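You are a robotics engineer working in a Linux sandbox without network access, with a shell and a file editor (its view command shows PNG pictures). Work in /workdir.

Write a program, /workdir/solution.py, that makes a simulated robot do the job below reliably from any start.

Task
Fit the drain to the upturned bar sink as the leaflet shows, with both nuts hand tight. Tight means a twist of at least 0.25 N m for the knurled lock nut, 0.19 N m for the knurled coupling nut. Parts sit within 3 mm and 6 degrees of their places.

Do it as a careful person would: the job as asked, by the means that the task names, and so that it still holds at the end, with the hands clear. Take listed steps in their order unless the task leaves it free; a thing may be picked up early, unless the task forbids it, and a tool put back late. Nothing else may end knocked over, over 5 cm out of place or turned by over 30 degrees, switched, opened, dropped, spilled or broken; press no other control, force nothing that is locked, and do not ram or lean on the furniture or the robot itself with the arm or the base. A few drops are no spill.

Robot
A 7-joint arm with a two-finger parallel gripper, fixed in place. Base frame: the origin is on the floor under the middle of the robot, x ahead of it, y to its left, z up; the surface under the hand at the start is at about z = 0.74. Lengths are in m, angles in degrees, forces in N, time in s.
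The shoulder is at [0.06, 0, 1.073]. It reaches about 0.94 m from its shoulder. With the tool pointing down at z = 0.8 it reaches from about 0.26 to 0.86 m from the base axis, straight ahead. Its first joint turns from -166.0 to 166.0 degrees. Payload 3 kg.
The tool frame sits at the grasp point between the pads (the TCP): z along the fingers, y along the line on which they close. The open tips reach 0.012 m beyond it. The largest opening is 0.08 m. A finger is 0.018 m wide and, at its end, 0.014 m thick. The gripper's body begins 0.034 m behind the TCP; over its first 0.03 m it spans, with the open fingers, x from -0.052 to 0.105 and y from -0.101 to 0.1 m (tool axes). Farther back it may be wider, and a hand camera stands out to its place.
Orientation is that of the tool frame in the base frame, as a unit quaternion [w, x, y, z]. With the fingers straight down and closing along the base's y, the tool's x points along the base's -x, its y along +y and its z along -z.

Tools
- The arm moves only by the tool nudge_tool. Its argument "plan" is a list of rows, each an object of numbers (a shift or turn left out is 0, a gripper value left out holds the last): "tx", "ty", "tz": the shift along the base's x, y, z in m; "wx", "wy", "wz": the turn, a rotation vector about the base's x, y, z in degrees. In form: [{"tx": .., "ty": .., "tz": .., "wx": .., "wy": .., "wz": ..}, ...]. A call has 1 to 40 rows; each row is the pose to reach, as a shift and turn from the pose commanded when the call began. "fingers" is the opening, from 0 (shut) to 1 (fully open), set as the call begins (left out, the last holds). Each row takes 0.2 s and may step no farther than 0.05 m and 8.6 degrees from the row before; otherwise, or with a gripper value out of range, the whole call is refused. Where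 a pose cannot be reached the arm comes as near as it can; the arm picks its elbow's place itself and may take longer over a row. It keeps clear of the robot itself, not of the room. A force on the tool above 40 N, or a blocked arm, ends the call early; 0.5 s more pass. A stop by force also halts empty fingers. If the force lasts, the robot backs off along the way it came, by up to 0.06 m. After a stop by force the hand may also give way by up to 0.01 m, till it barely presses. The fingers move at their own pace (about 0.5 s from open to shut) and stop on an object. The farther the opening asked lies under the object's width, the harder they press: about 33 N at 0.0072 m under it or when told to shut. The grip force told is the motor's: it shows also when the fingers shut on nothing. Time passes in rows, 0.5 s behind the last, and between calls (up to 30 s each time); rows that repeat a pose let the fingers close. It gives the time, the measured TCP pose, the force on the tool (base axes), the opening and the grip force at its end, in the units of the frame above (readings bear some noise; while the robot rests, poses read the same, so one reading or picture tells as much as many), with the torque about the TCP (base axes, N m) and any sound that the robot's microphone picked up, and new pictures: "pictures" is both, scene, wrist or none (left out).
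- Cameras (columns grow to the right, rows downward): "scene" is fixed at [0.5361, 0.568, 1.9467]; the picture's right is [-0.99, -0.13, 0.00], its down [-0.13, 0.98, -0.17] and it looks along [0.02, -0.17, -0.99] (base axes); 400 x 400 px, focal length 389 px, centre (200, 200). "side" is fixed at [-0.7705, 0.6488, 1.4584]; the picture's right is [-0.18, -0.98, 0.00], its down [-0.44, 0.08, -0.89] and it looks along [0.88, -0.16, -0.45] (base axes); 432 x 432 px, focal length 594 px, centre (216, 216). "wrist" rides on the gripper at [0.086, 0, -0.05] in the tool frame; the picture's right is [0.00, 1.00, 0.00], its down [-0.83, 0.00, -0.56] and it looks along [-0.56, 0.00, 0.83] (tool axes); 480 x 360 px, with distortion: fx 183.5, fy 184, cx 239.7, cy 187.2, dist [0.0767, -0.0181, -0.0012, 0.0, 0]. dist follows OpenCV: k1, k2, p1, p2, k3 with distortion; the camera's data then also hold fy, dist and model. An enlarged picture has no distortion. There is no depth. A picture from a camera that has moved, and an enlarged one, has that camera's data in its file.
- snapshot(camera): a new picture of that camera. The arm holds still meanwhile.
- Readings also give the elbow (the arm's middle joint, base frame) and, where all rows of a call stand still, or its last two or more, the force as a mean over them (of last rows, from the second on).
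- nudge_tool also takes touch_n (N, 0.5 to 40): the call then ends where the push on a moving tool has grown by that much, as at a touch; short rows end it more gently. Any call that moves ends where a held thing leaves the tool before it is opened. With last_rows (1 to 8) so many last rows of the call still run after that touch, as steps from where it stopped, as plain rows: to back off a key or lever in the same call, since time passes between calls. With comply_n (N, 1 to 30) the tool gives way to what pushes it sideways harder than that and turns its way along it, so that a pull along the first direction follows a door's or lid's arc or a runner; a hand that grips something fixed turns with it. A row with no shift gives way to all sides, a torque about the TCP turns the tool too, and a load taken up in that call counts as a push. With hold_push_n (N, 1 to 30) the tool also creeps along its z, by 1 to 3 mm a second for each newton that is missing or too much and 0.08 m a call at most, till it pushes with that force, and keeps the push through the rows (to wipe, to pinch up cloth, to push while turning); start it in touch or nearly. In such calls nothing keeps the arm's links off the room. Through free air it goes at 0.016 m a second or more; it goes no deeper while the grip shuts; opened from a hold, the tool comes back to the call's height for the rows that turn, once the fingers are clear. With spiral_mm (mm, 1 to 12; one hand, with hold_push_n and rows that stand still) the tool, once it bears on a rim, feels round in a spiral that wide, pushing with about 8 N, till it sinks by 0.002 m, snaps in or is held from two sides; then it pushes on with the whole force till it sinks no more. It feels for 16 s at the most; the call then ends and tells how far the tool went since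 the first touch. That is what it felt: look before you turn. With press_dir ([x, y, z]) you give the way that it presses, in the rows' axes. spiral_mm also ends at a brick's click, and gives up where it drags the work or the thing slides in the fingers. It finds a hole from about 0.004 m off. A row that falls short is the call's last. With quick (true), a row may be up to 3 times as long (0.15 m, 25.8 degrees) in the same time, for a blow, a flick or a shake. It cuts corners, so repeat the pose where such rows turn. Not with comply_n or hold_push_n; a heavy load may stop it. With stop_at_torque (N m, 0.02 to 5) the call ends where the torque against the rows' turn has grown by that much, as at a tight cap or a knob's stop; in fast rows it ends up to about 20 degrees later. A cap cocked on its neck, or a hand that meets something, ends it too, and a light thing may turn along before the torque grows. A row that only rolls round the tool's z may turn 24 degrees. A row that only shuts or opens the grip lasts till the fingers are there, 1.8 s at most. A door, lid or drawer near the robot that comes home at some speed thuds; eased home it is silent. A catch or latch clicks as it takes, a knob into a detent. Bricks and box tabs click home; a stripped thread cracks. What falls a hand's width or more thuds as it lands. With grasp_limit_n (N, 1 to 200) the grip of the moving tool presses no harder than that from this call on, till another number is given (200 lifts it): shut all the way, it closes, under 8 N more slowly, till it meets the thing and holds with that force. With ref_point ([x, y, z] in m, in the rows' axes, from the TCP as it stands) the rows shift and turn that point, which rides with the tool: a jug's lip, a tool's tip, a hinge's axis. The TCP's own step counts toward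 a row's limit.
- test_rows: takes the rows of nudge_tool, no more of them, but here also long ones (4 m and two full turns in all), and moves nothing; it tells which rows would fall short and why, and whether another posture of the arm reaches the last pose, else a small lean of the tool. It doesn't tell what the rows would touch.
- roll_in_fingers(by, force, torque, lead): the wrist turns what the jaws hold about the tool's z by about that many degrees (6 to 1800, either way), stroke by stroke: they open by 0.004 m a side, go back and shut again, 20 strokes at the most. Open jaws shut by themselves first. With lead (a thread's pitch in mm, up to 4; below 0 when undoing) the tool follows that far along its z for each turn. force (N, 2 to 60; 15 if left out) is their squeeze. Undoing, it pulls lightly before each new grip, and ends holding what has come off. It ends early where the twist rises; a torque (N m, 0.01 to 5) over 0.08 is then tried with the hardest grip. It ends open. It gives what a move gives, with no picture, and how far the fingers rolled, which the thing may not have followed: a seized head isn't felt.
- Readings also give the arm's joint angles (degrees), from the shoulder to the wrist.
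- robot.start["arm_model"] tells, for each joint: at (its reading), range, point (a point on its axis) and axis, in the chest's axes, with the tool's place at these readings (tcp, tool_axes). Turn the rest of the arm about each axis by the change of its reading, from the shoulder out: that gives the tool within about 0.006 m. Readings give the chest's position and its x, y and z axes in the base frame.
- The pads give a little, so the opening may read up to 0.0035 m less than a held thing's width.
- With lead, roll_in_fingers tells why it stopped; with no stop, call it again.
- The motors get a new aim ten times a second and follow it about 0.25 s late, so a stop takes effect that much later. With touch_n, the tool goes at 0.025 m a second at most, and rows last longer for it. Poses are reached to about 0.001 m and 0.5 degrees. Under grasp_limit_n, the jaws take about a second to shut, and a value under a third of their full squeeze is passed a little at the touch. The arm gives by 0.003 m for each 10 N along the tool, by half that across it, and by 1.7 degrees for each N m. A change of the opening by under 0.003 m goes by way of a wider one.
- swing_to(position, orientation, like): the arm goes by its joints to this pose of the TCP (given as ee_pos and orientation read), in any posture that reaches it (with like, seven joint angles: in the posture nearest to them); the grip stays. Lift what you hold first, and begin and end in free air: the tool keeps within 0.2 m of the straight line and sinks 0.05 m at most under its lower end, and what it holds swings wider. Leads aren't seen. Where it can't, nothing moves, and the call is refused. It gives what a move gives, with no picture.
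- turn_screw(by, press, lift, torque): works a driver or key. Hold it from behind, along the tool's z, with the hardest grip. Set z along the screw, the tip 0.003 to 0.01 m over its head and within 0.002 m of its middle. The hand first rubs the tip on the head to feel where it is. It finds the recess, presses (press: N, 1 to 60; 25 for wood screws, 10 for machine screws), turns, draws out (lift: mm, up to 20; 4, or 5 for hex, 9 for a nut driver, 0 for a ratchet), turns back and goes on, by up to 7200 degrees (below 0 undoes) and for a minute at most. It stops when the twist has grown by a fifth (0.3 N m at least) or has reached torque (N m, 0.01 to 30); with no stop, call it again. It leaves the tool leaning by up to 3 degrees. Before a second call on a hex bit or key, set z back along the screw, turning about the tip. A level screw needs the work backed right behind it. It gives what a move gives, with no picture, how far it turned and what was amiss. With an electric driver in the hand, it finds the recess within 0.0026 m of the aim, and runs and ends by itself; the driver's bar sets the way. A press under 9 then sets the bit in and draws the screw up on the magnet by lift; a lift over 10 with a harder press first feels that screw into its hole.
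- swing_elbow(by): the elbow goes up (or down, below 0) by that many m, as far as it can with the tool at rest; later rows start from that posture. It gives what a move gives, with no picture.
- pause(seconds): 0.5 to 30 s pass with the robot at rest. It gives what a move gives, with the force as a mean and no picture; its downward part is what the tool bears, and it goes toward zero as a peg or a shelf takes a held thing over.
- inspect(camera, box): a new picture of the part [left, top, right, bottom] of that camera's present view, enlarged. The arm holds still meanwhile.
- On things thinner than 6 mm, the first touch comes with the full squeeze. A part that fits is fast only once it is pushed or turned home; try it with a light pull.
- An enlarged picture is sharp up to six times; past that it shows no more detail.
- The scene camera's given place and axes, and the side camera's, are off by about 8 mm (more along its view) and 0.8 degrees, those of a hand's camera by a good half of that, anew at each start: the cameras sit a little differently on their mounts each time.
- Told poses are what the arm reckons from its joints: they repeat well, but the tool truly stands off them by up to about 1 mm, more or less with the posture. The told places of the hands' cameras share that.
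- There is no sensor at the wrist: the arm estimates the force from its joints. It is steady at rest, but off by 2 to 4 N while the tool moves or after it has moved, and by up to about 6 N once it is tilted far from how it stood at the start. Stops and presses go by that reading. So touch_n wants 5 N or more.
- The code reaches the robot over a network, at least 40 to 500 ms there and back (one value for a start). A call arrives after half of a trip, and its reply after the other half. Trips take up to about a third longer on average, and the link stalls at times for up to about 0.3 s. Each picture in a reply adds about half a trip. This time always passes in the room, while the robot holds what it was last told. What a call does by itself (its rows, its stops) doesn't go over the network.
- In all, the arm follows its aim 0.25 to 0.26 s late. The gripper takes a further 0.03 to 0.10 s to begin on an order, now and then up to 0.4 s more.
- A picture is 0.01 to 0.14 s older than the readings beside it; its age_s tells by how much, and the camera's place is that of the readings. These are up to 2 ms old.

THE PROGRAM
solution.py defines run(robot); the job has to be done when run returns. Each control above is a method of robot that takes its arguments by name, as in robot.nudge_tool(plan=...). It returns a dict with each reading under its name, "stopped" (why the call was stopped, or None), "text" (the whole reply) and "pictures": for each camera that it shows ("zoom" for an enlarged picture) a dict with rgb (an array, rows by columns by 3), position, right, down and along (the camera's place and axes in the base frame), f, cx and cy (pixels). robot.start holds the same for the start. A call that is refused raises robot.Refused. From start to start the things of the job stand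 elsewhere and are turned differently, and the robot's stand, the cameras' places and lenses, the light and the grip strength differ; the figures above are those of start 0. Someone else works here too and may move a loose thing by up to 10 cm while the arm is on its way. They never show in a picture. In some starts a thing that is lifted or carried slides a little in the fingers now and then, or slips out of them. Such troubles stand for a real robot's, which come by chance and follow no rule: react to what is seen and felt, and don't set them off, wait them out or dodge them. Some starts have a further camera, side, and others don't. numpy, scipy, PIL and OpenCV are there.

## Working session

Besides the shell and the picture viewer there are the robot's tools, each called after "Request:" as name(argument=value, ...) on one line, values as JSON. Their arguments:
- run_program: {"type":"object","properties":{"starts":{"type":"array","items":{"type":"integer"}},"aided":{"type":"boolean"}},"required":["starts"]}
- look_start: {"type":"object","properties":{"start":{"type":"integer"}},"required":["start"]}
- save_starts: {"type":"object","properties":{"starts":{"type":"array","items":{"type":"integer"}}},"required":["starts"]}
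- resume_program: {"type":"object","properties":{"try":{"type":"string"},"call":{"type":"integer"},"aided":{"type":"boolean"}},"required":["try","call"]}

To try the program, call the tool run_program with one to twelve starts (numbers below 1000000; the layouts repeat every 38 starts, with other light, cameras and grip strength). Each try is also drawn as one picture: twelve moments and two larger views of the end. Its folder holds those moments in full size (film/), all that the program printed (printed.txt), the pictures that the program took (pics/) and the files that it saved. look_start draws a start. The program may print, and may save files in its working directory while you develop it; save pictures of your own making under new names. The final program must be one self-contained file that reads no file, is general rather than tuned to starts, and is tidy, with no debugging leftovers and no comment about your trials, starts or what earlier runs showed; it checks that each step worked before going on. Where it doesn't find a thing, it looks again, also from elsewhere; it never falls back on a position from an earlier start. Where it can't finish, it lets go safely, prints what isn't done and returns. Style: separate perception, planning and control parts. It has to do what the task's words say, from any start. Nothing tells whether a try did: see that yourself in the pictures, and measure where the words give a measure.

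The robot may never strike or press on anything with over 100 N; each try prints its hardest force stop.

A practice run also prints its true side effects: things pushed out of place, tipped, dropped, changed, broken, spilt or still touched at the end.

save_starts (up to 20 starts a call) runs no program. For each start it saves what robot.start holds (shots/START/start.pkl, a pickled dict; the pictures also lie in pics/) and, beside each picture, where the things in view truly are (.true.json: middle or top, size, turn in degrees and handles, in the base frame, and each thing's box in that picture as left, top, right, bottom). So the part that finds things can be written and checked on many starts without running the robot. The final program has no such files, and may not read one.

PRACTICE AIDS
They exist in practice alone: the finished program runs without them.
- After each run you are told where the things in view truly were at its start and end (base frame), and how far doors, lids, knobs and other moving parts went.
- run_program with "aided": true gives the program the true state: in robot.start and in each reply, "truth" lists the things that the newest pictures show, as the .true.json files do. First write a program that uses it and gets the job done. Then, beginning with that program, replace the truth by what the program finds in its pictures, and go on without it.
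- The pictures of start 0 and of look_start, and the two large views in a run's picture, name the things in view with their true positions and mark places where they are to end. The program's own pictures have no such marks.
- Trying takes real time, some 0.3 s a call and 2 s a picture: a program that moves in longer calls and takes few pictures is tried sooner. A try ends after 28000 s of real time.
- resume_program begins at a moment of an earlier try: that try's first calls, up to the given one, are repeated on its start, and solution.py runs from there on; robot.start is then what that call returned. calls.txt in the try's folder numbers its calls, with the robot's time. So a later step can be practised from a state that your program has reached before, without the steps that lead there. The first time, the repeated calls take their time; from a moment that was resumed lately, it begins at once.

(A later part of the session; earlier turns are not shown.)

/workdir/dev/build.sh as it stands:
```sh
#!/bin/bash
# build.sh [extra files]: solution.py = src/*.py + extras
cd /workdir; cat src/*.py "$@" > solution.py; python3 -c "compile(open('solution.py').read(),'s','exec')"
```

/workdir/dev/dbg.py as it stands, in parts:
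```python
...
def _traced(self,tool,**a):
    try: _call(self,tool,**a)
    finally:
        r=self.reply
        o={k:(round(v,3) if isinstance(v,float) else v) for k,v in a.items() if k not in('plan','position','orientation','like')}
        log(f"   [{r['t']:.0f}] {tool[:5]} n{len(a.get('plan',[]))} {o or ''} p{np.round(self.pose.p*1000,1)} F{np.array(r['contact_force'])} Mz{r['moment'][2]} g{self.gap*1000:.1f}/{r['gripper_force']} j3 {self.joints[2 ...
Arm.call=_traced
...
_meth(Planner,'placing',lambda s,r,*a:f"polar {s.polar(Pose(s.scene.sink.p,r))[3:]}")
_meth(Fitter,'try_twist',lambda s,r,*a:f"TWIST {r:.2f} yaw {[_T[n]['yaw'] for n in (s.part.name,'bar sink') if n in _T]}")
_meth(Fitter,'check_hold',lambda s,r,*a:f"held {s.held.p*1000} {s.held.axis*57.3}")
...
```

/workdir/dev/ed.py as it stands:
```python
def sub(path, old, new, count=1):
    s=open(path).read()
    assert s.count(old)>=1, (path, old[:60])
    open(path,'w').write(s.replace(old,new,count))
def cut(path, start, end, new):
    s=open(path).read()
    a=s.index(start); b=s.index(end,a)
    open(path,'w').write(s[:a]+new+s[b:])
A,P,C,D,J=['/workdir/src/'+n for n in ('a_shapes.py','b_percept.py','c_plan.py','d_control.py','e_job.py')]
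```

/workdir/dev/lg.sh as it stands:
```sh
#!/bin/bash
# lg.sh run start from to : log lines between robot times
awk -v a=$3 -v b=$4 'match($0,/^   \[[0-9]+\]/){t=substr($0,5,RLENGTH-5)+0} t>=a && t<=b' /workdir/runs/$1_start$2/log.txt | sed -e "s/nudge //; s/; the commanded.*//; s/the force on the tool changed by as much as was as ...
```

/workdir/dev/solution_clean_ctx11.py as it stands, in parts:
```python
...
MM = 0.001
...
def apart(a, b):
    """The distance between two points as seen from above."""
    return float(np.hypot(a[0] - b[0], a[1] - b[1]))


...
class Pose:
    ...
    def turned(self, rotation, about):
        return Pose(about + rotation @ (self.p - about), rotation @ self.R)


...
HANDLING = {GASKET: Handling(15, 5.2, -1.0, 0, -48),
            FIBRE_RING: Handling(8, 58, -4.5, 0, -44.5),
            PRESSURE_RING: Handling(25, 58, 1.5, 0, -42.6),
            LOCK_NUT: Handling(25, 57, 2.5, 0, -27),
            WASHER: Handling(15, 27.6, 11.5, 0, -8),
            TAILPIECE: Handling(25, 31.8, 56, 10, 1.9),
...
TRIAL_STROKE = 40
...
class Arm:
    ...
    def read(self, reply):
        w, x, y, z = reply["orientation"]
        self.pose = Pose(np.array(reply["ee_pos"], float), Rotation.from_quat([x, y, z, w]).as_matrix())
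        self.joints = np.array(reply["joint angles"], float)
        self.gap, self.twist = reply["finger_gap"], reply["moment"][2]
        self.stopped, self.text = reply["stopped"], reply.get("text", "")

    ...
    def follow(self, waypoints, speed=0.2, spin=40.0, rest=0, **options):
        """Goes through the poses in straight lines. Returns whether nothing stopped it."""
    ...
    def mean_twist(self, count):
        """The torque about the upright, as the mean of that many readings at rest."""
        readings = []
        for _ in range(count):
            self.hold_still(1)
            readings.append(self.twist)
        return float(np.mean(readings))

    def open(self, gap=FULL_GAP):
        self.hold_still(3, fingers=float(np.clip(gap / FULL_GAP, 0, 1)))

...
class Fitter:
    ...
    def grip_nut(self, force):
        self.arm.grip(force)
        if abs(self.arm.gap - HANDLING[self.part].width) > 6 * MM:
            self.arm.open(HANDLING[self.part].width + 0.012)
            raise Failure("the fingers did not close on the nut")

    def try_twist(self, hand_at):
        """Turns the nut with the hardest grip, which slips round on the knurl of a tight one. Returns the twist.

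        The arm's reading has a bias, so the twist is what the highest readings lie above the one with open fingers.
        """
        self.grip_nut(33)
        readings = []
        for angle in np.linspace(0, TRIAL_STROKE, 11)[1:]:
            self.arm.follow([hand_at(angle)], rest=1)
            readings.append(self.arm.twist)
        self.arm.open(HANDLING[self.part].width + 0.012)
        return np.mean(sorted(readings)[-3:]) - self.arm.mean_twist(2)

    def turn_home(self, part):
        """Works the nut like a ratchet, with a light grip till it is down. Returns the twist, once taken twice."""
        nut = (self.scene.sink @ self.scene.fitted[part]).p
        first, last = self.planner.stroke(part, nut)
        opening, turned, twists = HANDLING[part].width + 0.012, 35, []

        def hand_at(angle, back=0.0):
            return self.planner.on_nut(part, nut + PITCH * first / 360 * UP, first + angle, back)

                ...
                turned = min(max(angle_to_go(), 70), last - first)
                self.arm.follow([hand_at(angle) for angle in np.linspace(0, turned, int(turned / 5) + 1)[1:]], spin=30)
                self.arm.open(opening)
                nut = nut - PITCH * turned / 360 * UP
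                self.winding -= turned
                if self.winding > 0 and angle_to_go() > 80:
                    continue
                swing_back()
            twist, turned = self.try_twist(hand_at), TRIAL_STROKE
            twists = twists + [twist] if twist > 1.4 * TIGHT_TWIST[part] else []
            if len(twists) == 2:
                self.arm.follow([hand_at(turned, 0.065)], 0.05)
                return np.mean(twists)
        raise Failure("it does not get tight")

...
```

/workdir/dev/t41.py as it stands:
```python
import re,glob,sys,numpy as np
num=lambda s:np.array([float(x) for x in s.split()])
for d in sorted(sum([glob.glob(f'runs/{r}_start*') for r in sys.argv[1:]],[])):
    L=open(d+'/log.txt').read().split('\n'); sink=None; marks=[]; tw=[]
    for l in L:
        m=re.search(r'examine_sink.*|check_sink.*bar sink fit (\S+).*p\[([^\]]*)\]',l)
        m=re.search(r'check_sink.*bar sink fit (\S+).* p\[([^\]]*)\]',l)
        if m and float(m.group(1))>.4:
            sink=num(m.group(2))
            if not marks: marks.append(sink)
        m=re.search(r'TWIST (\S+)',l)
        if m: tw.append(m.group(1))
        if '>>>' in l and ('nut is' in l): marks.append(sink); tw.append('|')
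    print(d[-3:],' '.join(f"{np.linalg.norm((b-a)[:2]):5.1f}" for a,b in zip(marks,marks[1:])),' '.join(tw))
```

```bash
cd /workdir && python3 - <<'E'
exec(open('dev/ed.py').read())
cut(J,'    def try_twist(self, hand_at):','    def turn_home(self, part):','''    def try_twist(self, hand_at):
        """Turns the nut with the hardest grip, which slips round on the knurl of a tight one.

        Ends early where the hand is pushed aside, as it then drags the sink. Returns the twist and the angle turned.
        The arm's reading has a bias, so the twist is what the highest readings lie above the one with open fingers.
        """
        self.grip_nut(33)
        readings, offset = [], self.arm.pose.p - self.arm.aim.p
        for angle in np.linspace(0, TRIAL_STROKE, 11)[1:]:
            self.arm.follow([hand_at(angle)], rest=1)
            readings.append(self.arm.twist)
            if apart(self.arm.pose.p, self.arm.aim.p + offset) > 2 * MM:
                break
        self.arm.open(HANDLING[self.part].width + 0.012)
        return np.mean(sorted(readings)[-3:]) - self.arm.mean_twist(2), angle

''')
sub(J,'twist, turned = self.try_twist(hand_at), TRIAL_STROKE','twist, turned = self.try_twist(hand_at)')
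sub('/workdir/dev/dbg.py','TWIST {r:.2f} yaw','TWIST {r[0]:.2f} angle {r[1]:.0f} yaw')
sub('/workdir/dev/dbg.py',"p{np.round(self.pose.p*1000,1)} F","p{np.round(self.pose.p*1000,1)} F")
E
sed -i "s/m=re.search(r'TWIST (\\\\S+)',l)/m=re.search(r'TWIST (\\\\S+(?: angle \\\\d+)?)',l)/; s/tw.append(m.group(1))/tw.append(m.group(1).replace(' angle 40','').replace(' angle ','@'))/" dev/t41.py; grep -n TWIST dev/t41.py; bash dev/build.sh dev/dbg.py; awk 'length>120' src/*.py | wc -l
```

```text
11:        m=re.search(r'TWIST (\S+(?: angle \d+)?)',l)
0
```

Request:
run_program(starts=[157,141,166,168,127,170,119,112])

```text
start 157: the program ran to its end; ended at 963 s after 484 calls; force stops 0; side effects: none; picture: runs/057_start157/film.png
truly, at the start (base frame, m): rubber gasket middle [0.202, 0.654, 0.759], turned -45.0 degrees; fibre friction ring middle [0.138, 0.746, 0.758], turned -45.0 degrees; pressure ring middle [0.244, 0.726, 0.753], turned 140.0 degrees; flanged washer middle [0.494, 0.248, 0.758], turned -80.0 degrees; chrome tailpiece middle [0.69, 0.362, 0.794], turned 24.0 degrees; knurled lock nut middle [0.376, 0.813, 0.754], turned 19.0 degrees; knurled coupling nut middle [0.552, 0.363, 0.757], turned 0.0 degrees
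truly, at the end (base frame, m): rubber gasket middle [0.426, 0.523, 0.861], turned -72.0 degrees; fibre friction ring middle [0.426, 0.525, 0.863], turned -63.0 degrees; pressure ring middle [0.426, 0.524, 0.869], turned 114.0 degrees; flanged washer middle [0.425, 0.524, 0.908], turned -56.0 degrees; chrome tailpiece middle [0.425, 0.524, 0.954], turned 50.0 degrees; knurled lock nut middle [0.425, 0.524, 0.88], turned -100.0 degrees; knurled coupling nut middle [0.425, 0.524, 0.907], turned 154.0 degrees; bar sink middle [0.425, 0.524, 0.828], turned -46.0 degrees; drain job board middle [0.42, 0.52, 0.749], turned -45.0 degrees
[105] The rubber gasket is in its place.
[158] The fibre friction ring is in its place.
[204] The pressure ring is in its place.
[280] The knurled lock nut is in its place.
[486] The knurled lock nut is tight: it took 0.57 N m.
[547] The flanged washer is in its place.
[590] The chrome tailpiece is in its place.
[641] The knurled coupling nut is in its place.
[960] The knurled coupling nut is tight: it took 0.37 N m.

start 141: the program ran to its end; ended at 1151 s after 626 calls; force stops 0; side effects: none; picture: runs/057_start141/film.png
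truly, at the start (base frame, m): rubber gasket middle [0.166, 0.548, 0.759], turned -45.0 degrees; fibre friction ring middle [0.103, 0.64, 0.758], turned -45.0 degrees; pressure ring middle [0.25, 0.761, 0.753], turned -35.0 degrees; flanged washer middle [0.578, 0.081, 0.758], turned 6.0 degrees; chrome tailpiece middle [0.43, 0.17, 0.794], turned -78.0 degrees; knurled lock nut middle [0.257, 0.582, 0.755], turned 151.0 degrees; knurled coupling nut middle [0.531, 0.252, 0.757], turned -169.0 degrees; bar sink middle [0.392, 0.421, 0.828], turned -45.0 degrees; drain job board middle [0.385, 0.414, 0.749], turned -45.0 degrees
truly, at the end (base frame, m): rubber gasket middle [0.39, 0.421, 0.861], turned -72.0 degrees; fibre friction ring middle [0.39, 0.42, 0.863], turned -83.0 degrees; pressure ring middle [0.391, 0.419, 0.869], turned 66.0 degrees; flanged washer middle [0.39, 0.42, 0.908], turned 47.0 degrees; chrome tailpiece middle [0.391, 0.419, 0.954], turned -37.0 degrees; knurled lock nut middle [0.39, 0.42, 0.88], turned -142.0 degrees; knurled coupling nut middle [0.39, 0.42, 0.907], turned -12.0 degrees; bar sink middle [0.39, 0.42, 0.828], turned -48.0 degrees; drain job board middle [0.385, 0.414, 0.749], turned -45.0 degrees
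[111] The rubber gasket is in its place.
[144] The fibre friction ring: it slipped out of the fingers.
[219] The fibre friction ring: it slipped out of the fingers.
[304] The fibre friction ring is in its place.
[332] The pressure ring: it slipped out of the fingers.
[422] The pressure ring is in its place.
[464] The knurled lock nut is in its place.
[661] The knurled lock nut is tight: it took 0.62 N m.
[734] The flanged washer is in its place.
[758] The chrome tailpiece: it slipped out of the fingers.
[817] The chrome tailpiece is in its place.
[864] The knurled coupling nut is in its place.
[1149] The knurled coupling nut is tight: it took 0.69 N m.

start 166: the program ran to its end; ended at 956 s after 504 calls; force stops 0; side effects: none; picture: runs/057_start166/film.png
truly, at the start (base frame, m): rubber gasket middle [0.131, 0.513, 0.759], turned -45.0 degrees; fibre friction ring middle [0.067, 0.605, 0.758], turned -45.0 degrees; pressure ring middle [0.214, 0.543, 0.753], turned 57.0 degrees; flanged washer middle [0.531, 0.161, 0.758], turned -137.0 degrees; chrome tailpiece middle [0.598, 0.062, 0.794], turned -136.0 degrees; knurled lock nut middle [0.139, 0.735, 0.755], turned 19.0 degrees; knurled coupling nut middle [0.532, 0.267, 0.757], turned 22.0 degrees; bar sink middle [0.357, 0.385, 0.828], turned -45.0 degrees; drain job board middle [0.35, 0.378, 0.749], turned -45.0 degrees
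truly, at the end (base frame, m): rubber gasket middle [0.355, 0.383, 0.861], turned -73.0 degrees; fibre friction ring middle [0.356, 0.384, 0.863], turned -56.0 degrees; pressure ring middle [0.355, 0.383, 0.869], turned 6.0 degrees; flanged washer middle [0.356, 0.385, 0.908], turned -119.0 degrees; chrome tailpiece middle [0.355, 0.384, 0.954], turned -91.0 degrees; knurled lock nut middle [0.355, 0.384, 0.88], turned -31.0 degrees; knurled coupling nut middle [0.355, 0.384, 0.907], turned 180.0 degrees; bar sink middle [0.355, 0.384, 0.828], turned -46.0 degrees; drain job board middle [0.35, 0.378, 0.749], turned -45.0 degrees
[98] The rubber gasket is in its place.
[150] The fibre friction ring is in its place.
[165] The pressure ring: it is not where it seemed to be.
[225] The pressure ring is in its place.
[272] The knurled lock nut is in its place.
[478] The knurled lock nut is tight: it took 0.75 N m.
[530] The flanged washer is in its place.
[580] The chrome tailpiece is in its place.
[633] The knurled coupling nut is in its place.
[953] The knurled coupling nut is tight: it took 0.67 N m.

start 168: the program ran to its end; ended at 919 s after 514 calls; force stops 0; side effects: none; picture: runs/057_start168/film.png
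truly, at the start (base frame, m): rubber gasket middle [0.166, 0.548, 0.759], turned -45.0 degrees; fibre friction ring middle [0.103, 0.64, 0.758], turned -45.0 degrees; pressure ring middle [0.28, 0.591, 0.753], turned 110.0 degrees; flanged washer middle [0.453, 0.218, 0.758], turned -165.0 degrees; chrome tailpiece middle [0.643, 0.223, 0.794], turned 100.0 degrees; knurled lock nut middle [0.221, 0.739, 0.755], turned 86.0 degrees; knurled coupling nut middle [0.692, 0.167, 0.757], turned 51.0 degrees; bar sink middle [0.392, 0.421, 0.828], turned -45.0 degrees; drain job board middle [0.385, 0.414, 0.749], turned -45.0 degrees
truly, at the end (base frame, m): rubber gasket middle [0.392, 0.42, 0.861], turned -73.0 degrees; fibre friction ring middle [0.392, 0.42, 0.863], turned -54.0 degrees; pressure ring middle [0.392, 0.419, 0.869], turned -168.0 degrees; flanged washer middle [0.392, 0.419, 0.908], turned -174.0 degrees; chrome tailpiece middle [0.393, 0.419, 0.954], turned 129.0 degrees; knurled lock nut middle [0.392, 0.419, 0.88], turned 47.0 degrees; knurled coupling nut middle [0.392, 0.419, 0.907], turned -93.0 degrees; bar sink middle [0.392, 0.419, 0.828], turned -47.0 degrees; drain job board middle [0.386, 0.414, 0.749], turned -45.0 degrees
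[93] The rubber gasket is in its place.
[141] The fibre friction ring is in its place.
[188] The pressure ring is in its place.
[202] The knurled lock nut: it is not where it seemed to be.
[256] The knurled lock nut is in its place.
[472] The knurled lock nut is tight: it took 0.85 N m.
[528] The flanged washer is in its place.
[571] The chrome tailpiece is in its place.
[617] The knurled coupling nut is in its place.
[917] The knurled coupling nut is tight: it took 0.71 N m.

start 127: the program ran to its end; ended at 931 s after 491 calls; force stops 0; side effects: none; picture: runs/057_start127/film.png
truly, at the start (base frame, m): rubber gasket middle [0.131, 0.513, 0.759], turned -45.0 degrees; fibre friction ring middle [0.067, 0.605, 0.758], turned -45.0 degrees; pressure ring middle [0.021, 0.505, 0.753], turned -31.0 degrees; flanged washer middle [0.65, 0.204, 0.758], turned 169.0 degrees; chrome tailpiece middle [0.584, 0.109, 0.794], turned -12.0 degrees; knurled lock nut middle [0.338, 0.638, 0.754], turned 15.0 degrees; knurled coupling nut middle [0.402, 0.167, 0.757], turned 74.0 degrees; bar sink middle [0.357, 0.385, 0.828], turned -45.0 degrees
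truly, at the end (base frame, m): rubber gasket middle [0.356, 0.384, 0.861], turned -74.0 degrees; fibre friction ring middle [0.355, 0.383, 0.863], turned -57.0 degrees; pressure ring middle [0.356, 0.384, 0.869], turned -80.0 degrees; flanged washer middle [0.356, 0.384, 0.908], turned -144.0 degrees; chrome tailpiece middle [0.356, 0.384, 0.954], turned 27.0 degrees; knurled lock nut middle [0.356, 0.384, 0.88], turned -2.0 degrees; knurled coupling nut middle [0.356, 0.384, 0.907], turned -97.0 degrees; bar sink middle [0.356, 0.384, 0.828], turned -47.0 degrees; drain job board middle [0.35, 0.378, 0.749], turned -45.0 degrees
[105] The rubber gasket is in its place.
[155] The fibre friction ring is in its place.
[172] The pressure ring: it is not where it seemed to be.
[232] The pressure ring is in its place.
[277] The knurled lock nut is in its place.
[480] The knurled lock nut is tight: it took 0.82 N m.
[542] The flanged washer is in its place.
[582] The chrome tailpiece is in its place.
[630] The knurled coupling nut is in its place.
[929] The knurled coupling nut is tight: it took 0.74 N m.

start 170: the program ran to its end; ended at 906 s after 490 calls; force stops 0; side effects: none; picture: runs/057_start170/film.png
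truly, at the start (base frame, m): rubber gasket middle [0.095, 0.548, 0.759], turned -45.0 degrees; fibre friction ring middle [0.032, 0.64, 0.758], turned -45.0 degrees; pressure ring middle [0.197, 0.645, 0.753], turned -60.0 degrees; flanged washer middle [0.545, 0.255, 0.758], turned -43.0 degrees; chrome tailpiece middle [0.608, 0.308, 0.794], turned 106.0 degrees; knurled lock nut middle [0.229, 0.731, 0.755], turned -25.0 degrees; knurled coupling nut middle [0.6, 0.188, 0.757], turned 62.0 degrees; bar sink middle [0.322, 0.421, 0.828], turned -45.0 degrees; drain job board middle [0.315, 0.414, 0.749], turned -45.0 degrees
truly, at the end (base frame, m): rubber gasket middle [0.32, 0.418, 0.861], turned -75.0 degrees; fibre friction ring middle [0.32, 0.417, 0.863], turned -55.0 degrees; pressure ring middle [0.32, 0.418, 0.869], turned -86.0 degrees; flanged washer middle [0.32, 0.418, 0.908], turned -13.0 degrees; chrome tailpiece middle [0.32, 0.417, 0.954], turned 135.0 degrees; knurled lock nut middle [0.32, 0.417, 0.88], turned -64.0 degrees; knurled coupling nut middle [0.32, 0.417, 0.907], turned -81.0 degrees; bar sink middle [0.32, 0.417, 0.828], turned -47.0 degrees; drain job board middle [0.315, 0.414, 0.749], turned -45.0 degrees
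[98] The rubber gasket is in its place.
[148] The fibre friction ring is in its place.
[191] The pressure ring is in its place.
[235] The knurled lock nut is in its place.
[442] The knurled lock nut is tight: it took 0.80 N m.
[497] The flanged washer is in its place.
[540] The chrome tailpiece is in its place.
[589] The knurled coupling nut is in its place.
[904] The knurled coupling nut is tight: it took 0.58 N m.

start 119: the program ran to its end; ended at 984 s after 540 calls; force stops 0; side effects: none; picture: runs/057_start119/film.png
truly, at the start (base frame, m): rubber gasket middle [0.202, 0.654, 0.759], turned -45.0 degrees; fibre friction ring middle [0.138, 0.746, 0.758], turned -45.0 degrees; pressure ring middle [0.244, 0.726, 0.753], turned 140.0 degrees; flanged washer middle [0.494, 0.248, 0.758], turned -80.0 degrees; chrome tailpiece middle [0.69, 0.362, 0.794], turned 24.0 degrees; knurled lock nut middle [0.376, 0.813, 0.754], turned 19.0 degrees; knurled coupling nut middle [0.552, 0.363, 0.757], turned 1.0 degrees
truly, at the end (base frame, m): rubber gasket middle [0.425, 0.525, 0.861], turned -72.0 degrees; fibre friction ring middle [0.425, 0.525, 0.863], turned -63.0 degrees; pressure ring middle [0.425, 0.525, 0.869], turned 123.0 degrees; flanged washer middle [0.426, 0.525, 0.908], turned -62.0 degrees; chrome tailpiece middle [0.426, 0.525, 0.954], turned 48.0 degrees; knurled lock nut middle [0.425, 0.525, 0.88], turned -164.0 degrees; knurled coupling nut middle [0.425, 0.525, 0.907], turned 154.0 degrees; bar sink middle [0.425, 0.525, 0.828], turned -47.0 degrees; drain job board middle [0.421, 0.52, 0.749], turned -45.0 degrees
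[94] The rubber gasket is in its place.
[142] The fibre friction ring is in its place.
[169] The pressure ring: it slipped out of the fingers.
[229] The pressure ring is in its place.
[292] The knurled lock nut is in its place.
[489] The knurled lock nut is tight: it took 0.73 N m.
[510] The flanged washer: it is not where it seemed to be.
[547] The flanged washer: it slipped out of the fingers.
[604] The flanged washer is in its place.
[643] The chrome tailpiece is in its place.
[690] The knurled coupling nut is in its place.
[982] The knurled coupling nut is tight: it took 0.55 N m.

start 112: the program ran to its end; ended at 1147 s after 564 calls; force stops 0; side effects: none; picture: runs/057_start112/film.png
truly, at the start (base frame, m): rubber gasket middle [0.272, 0.513, 0.759], turned -45.0 degrees; fibre friction ring middle [0.209, 0.605, 0.758], turned -45.0 degrees; pressure ring middle [0.411, 0.663, 0.753], turned 49.0 degrees; flanged washer middle [0.799, 0.273, 0.758], turned -152.0 degrees; chrome tailpiece middle [0.61, 0.108, 0.794], turned 55.0 degrees; knurled lock nut middle [0.283, 0.72, 0.755], turned -108.0 degrees; knurled coupling nut middle [0.702, 0.291, 0.757], turned 49.0 degrees; bar sink middle [0.499, 0.385, 0.828], turned -45.0 degrees; drain job board middle [0.491, 0.378, 0.749], turned -45.0 degrees
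truly, at the end (base frame, m): rubber gasket middle [0.496, 0.384, 0.861], turned -82.0 degrees; fibre friction ring middle [0.497, 0.384, 0.863], turned -76.0 degrees; pressure ring middle [0.497, 0.384, 0.869], turned 19.0 degrees; flanged washer middle [0.496, 0.384, 0.908], turned -122.0 degrees; chrome tailpiece middle [0.497, 0.385, 0.954], turned 85.0 degrees; knurled lock nut middle [0.497, 0.384, 0.88], turned -170.0 degrees; knurled coupling nut middle [0.497, 0.384, 0.907], turned -84.0 degrees; bar sink middle [0.497, 0.384, 0.828], turned -47.0 degrees; drain job board middle [0.492, 0.378, 0.749], turned -45.0 degrees
[121] The rubber gasket is in its place.
[175] The fibre friction ring is in its place.
[225] The pressure ring is in its place.
[254] The knurled lock nut: it slipped out of the fingers.
[303] The knurled lock nut: it slipped out of the fingers.
[374] The knurled lock nut: it slipped out of the fingers.
[435] The knurled lock nut is in its place.
[669] The knurled lock nut is tight: it took 0.71 N m.
[731] The flanged washer is in its place.
[775] The chrome tailpiece is in its place.
[826] The knurled coupling nut is in its place.
[1144] The knurled coupling nut is tight: it took 0.63 N m.
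```

```bash
cd /workdir && python3 dev/t41.py 057; bash dev/lg.sh 057 157 880 965 150 | tail -62
```

```text
112   1.4   0.3   0.5   1.4 | -0.02 0.66 0.75 | | 0.70@28 0.57@24 |
119   0.4   1.2   0.4   2.3 | 0.71 0.75 | | 0.39 0.71 |
127   0.8   0.5   0.7   2.6 | 0.89 0.75 | | 0.69@32 0.79@32 |
141   0.5   0.7   0.4   3.0 | 0.63 0.61 | | 0.68 0.69 |
157   0.3   1.3   0.6   2.6 | 0.40 0.73 | | 0.43 0.30 |
166   0.4   0.7   0.6   2.8 | 0.73 0.76 | | 0.04 0.65 0.68 |
168   0.4   0.8   1.1   1.5 | 0.10 0.79 0.91 | | 0.14 0.83@28 0.58 |
170   0.4   1.0   0.4   3.2 | 0.63 0.97 | | 0.13 0.74 0.42 |
   [880] n14  p[423.3 526.3 910. ] F[1.8 0.4 6.1] Mz0.32 g47.6/14.0
   [882] n3 {fingers: 0.755} p[423.3 526.3 910. ] F[-1.6 -1.   1.5] Mz0.33 g60.3/0.0
   [885] n12  p[422.6 523.1 909.8] F[0.6 0.8 1.8] Mz0.19 g60.3/0.1
  #115 turn_home 0.1s scale 4.9: knurled coupling nut fit 0.57 col 1.00 p[424.5 523.7 907.5] tilt 2.2
   [887] n3  p[422.6 523.1 910.3] F[-0.1  0.9  1. ] Mz0.14 g60.3/0.1
   [890] n8 {fingers: 0.0, N: 15.0} p[422.8 522.9 910.4] F[ 1.5 -1.2  0.9] Mz0.03 g46.3/14.5
   [893] n14  p[423.  526.3 910.4] F[3.1 1.8 3.9] Mz0.57 g46.3/14.6
   [895] n3 {fingers: 0.755} p[423.  526.2 910.3] F[-1.3  0.5  1.4] Mz0.22 g60.3/0.0
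   [898] n12  p[422.3 522.8 909.5] F[0.5 0.2 0.8] Mz0.11 g60.3/0.1
  #116 turn_home 0.1s scale 4.8: knurled coupling nut fit 0.60 col 1.00 p[424.1 524.  907.2] tilt 1.6
   [900] n3  p[421.9 523.3 910.1] F[0.8 0.7 0.5] Mz0.06 g60.3/0.1
   [903] n8 {fingers: 0.0, N: 15.0} p[422.3 522.8 910.2] F[ 1.6 -1.   0.3] Mz0.01 g47.3/14.3
   [907] n14  p[421.5 526.9 909.7] F[0.  7.3 1.8] Mz0.3 g46.3/13.4
   [910] n3 {fingers: 0.755} p[421.5 526.9 909.7] F[-2.6  1.   2. ] Mz0.35 g60.3/0.1
   [913] n12  p[422.5 522.  909.3] F[-0.3  0.2  1.3] Mz0.12 g60.3/0.0
   [915] n8 {fingers: 0.0, N: 33.0} p[422.5 521.9 909.3] F[-0.1  0.2  1.5] Mz0.09 g47.3/24.2
   [916] n2  p[423.  522.5 909.3] F[ 1.4 -1.2  0.6] Mz0.25 g47.1/23.2
   [918] n2  p[424.  523.  909.2] F[3.2 3.2 0.6] Mz0.12 g46.5/21.9
   [919] n2  p[423.  522.9 909.2] F[2.1 1.9 1.3] Mz0.21 g46.3/21.9
   [920] n2  p[422.1 523.1 909.4] F[ 1.5 -2.2  2.2] Mz0.74 g46.5/22.2
   [921] n2  p[421.9 523.5 909.4] F[ 0.7 -1.5  1.3] Mz0.69 g47.1/23.4
   [922] n2  p[422.6 523.6 909.4] F[1.8 0.3 1. ] Mz0.38 g47.3/24.3
   [923] n2  p[421.9 523.8 909.2] F[-0.1  0.8  1.4] Mz0.38 g47.3/23.6
   [924] n2  p[421.5 524.  909.3] F[0.  2.1 1. ] Mz0.14 g47.3/24.3
   [925] n2  p[421.6 524.3 909.4] F[-0.7  0.4  1.6] Mz0.3 g46.8/22.3
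   [926] n2  p[421.5 524.8 909.4] F[-0.6  0.3  2. ] Mz0.16 g46.3/21.0
   [928] n3 {fingers: 0.755} p[421.5 524.8 909.3] F[-0.5  0.8  1.9] Mz0.15 g60.3/0.1
   [929] n1  p[421.4 524.8 909.4] F[-0.7  0.7  2. ] Mz0.16 g60.3/0.1
   [930] n1  p[421.5 524.8 909.4] F[-0.9  0.6  1.8] Mz0.18 g60.3/0.1
  try_twist 26.7s TWIST 0.43 angle 40 yaw []
   [933] n12  p[421.7 522.9 909.3] F[0.4 0.5 2.6] Mz0.08 g60.3/0.1
  #117 turn_home 0.1s scale 4.8: knurled coupling nut fit 0.63 col 0.99 p[423.8 523.7 906.3] tilt 1.4
   [935] n3  p[421.9 522.8 909.2] F[-0.5  0.5  1.5] Mz0.09 g60.3/0.0
   [937] n8 {fingers: 0.0, N: 33.0} p[422.1 522.5 909.2] F[-0.1  0.2  1.5] Mz0.16 g47.3/23.8
   [938] n2  p[422.5 522.7 909. ] F[1.2 0.2 1.7] Mz0.37 g47.1/24.4
   [940] n2  p[423.1 523.5 909.4] F[1.5 2.2 1.3] Mz0.21 g46.5/22.9
   [941] n2  p[423.2 523.7 909.5] F[2.  0.5 1.4] Mz0.38 g46.3/21.6
   [942] n2  p[422.2 523.4 909.5] F[-0.3  0.6  2.5] Mz0.84 g46.5/22.2
   [943] n2  p[421.7 523.5 909.5] F[0.  0.2 1.9] Mz0.52 g47.1/23.8
   [944] n2  p[422.5 523.5 909.5] F[1.  2.3 1.8] Mz0.32 g47.3/23.8
   [945] n2  p[421.7 523.9 909.4] F[0.  1.9 1.9] Mz0.38 g47.3/23.6
   [946] n2  p[422.  524.2 909.4] F[-1.   0.4  2.4] Mz0.25 g47.3/23.9
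   [947] n2  p[422.6 524.2 909.4] F[1.  0.2 1.9] Mz0.25 g46.8/22.9
   [949] n2  p[423.6 524.2 909.3] F[1.6 0.7 2.5] Mz0.36 g46.3/21.7
   [950] n3 {fingers: 0.755} p[423.6 524.2 909.3] F[-2.2 -0.1  2. ] Mz0.25 g60.3/0.0
   [951] n1  p[423.6 524.2 909.3] F[-2.1  0.   1.8] Mz0.26 g60.3/0.1
   [952] n1  p[423.6 524.2 909.3] F[-2.2 -0.2  1.8] Mz0.29 g60.3/0.0
  try_twist 27.8s TWIST 0.30 angle 40 yaw []
   [954] n7  p[357.7 535.6 909.6] F[-1.2 -0.2  1.5] Mz0.14 g60.3/0.1
   [959] n19  p[ 427.1  525.5 1033.2] F[-1.2  0.4 -0.8] Mz0.15 g60.3/0.1
   [960] n3 {fingers: 1.0} p[ 427.1  525.5 1033.2] F[-1.1  0.2 -0.9] Mz0.18 g80.1/0.0
  #118 check_sink 0.1s scale 2.6: bar sink fit 0.72 col 1.00 p[425.1 524.2 905.7] tilt 0.0
  #119 check_sink 0.3s scale 2.6: bar sink fit 0.72 col 1.00 p[425.1 524.2 905.7] tilt 0.0
  #120 look_at_seat 0.1s scale 5.5: knurled coupling nut fit 0.72 col 1.00 p[425.1 524.1 907.5] tilt 1.6
>>> The knurled coupling nut is tight: it took 0.37 N m.
   [963] n4  p[ 427.   525.7 1063.2] F[-0.6  0.3 -0.5] Mz-0.14 g80.1/0.1
real time 1183.9327082633972
```

```bash
cd /workdir && bash dev/build.sh && wc -l solution.py && tail -12 solution.py && grep -c "_log\|pickle\|imwrite" solution.py; cp solution.py dev/solution_clean_ctx11b.py
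```

```text
2025 solution.py


def run(robot):
    to_do = [(step, part) for part in PARTS for step in ("fit", "tighten") if step == "fit" or part in TIGHT_TWIST]
    fitter = Fitter(robot)
    try:
        fitter.work(to_do)
    except Failure as trouble:
        print(f"Stopped: {trouble}.")
        print("Not done:", ", ".join(f"{step} the {part.name}" for step, part in to_do))
        with contextlib.suppress(Failure):
            fitter.let_go(trouble)
0
```

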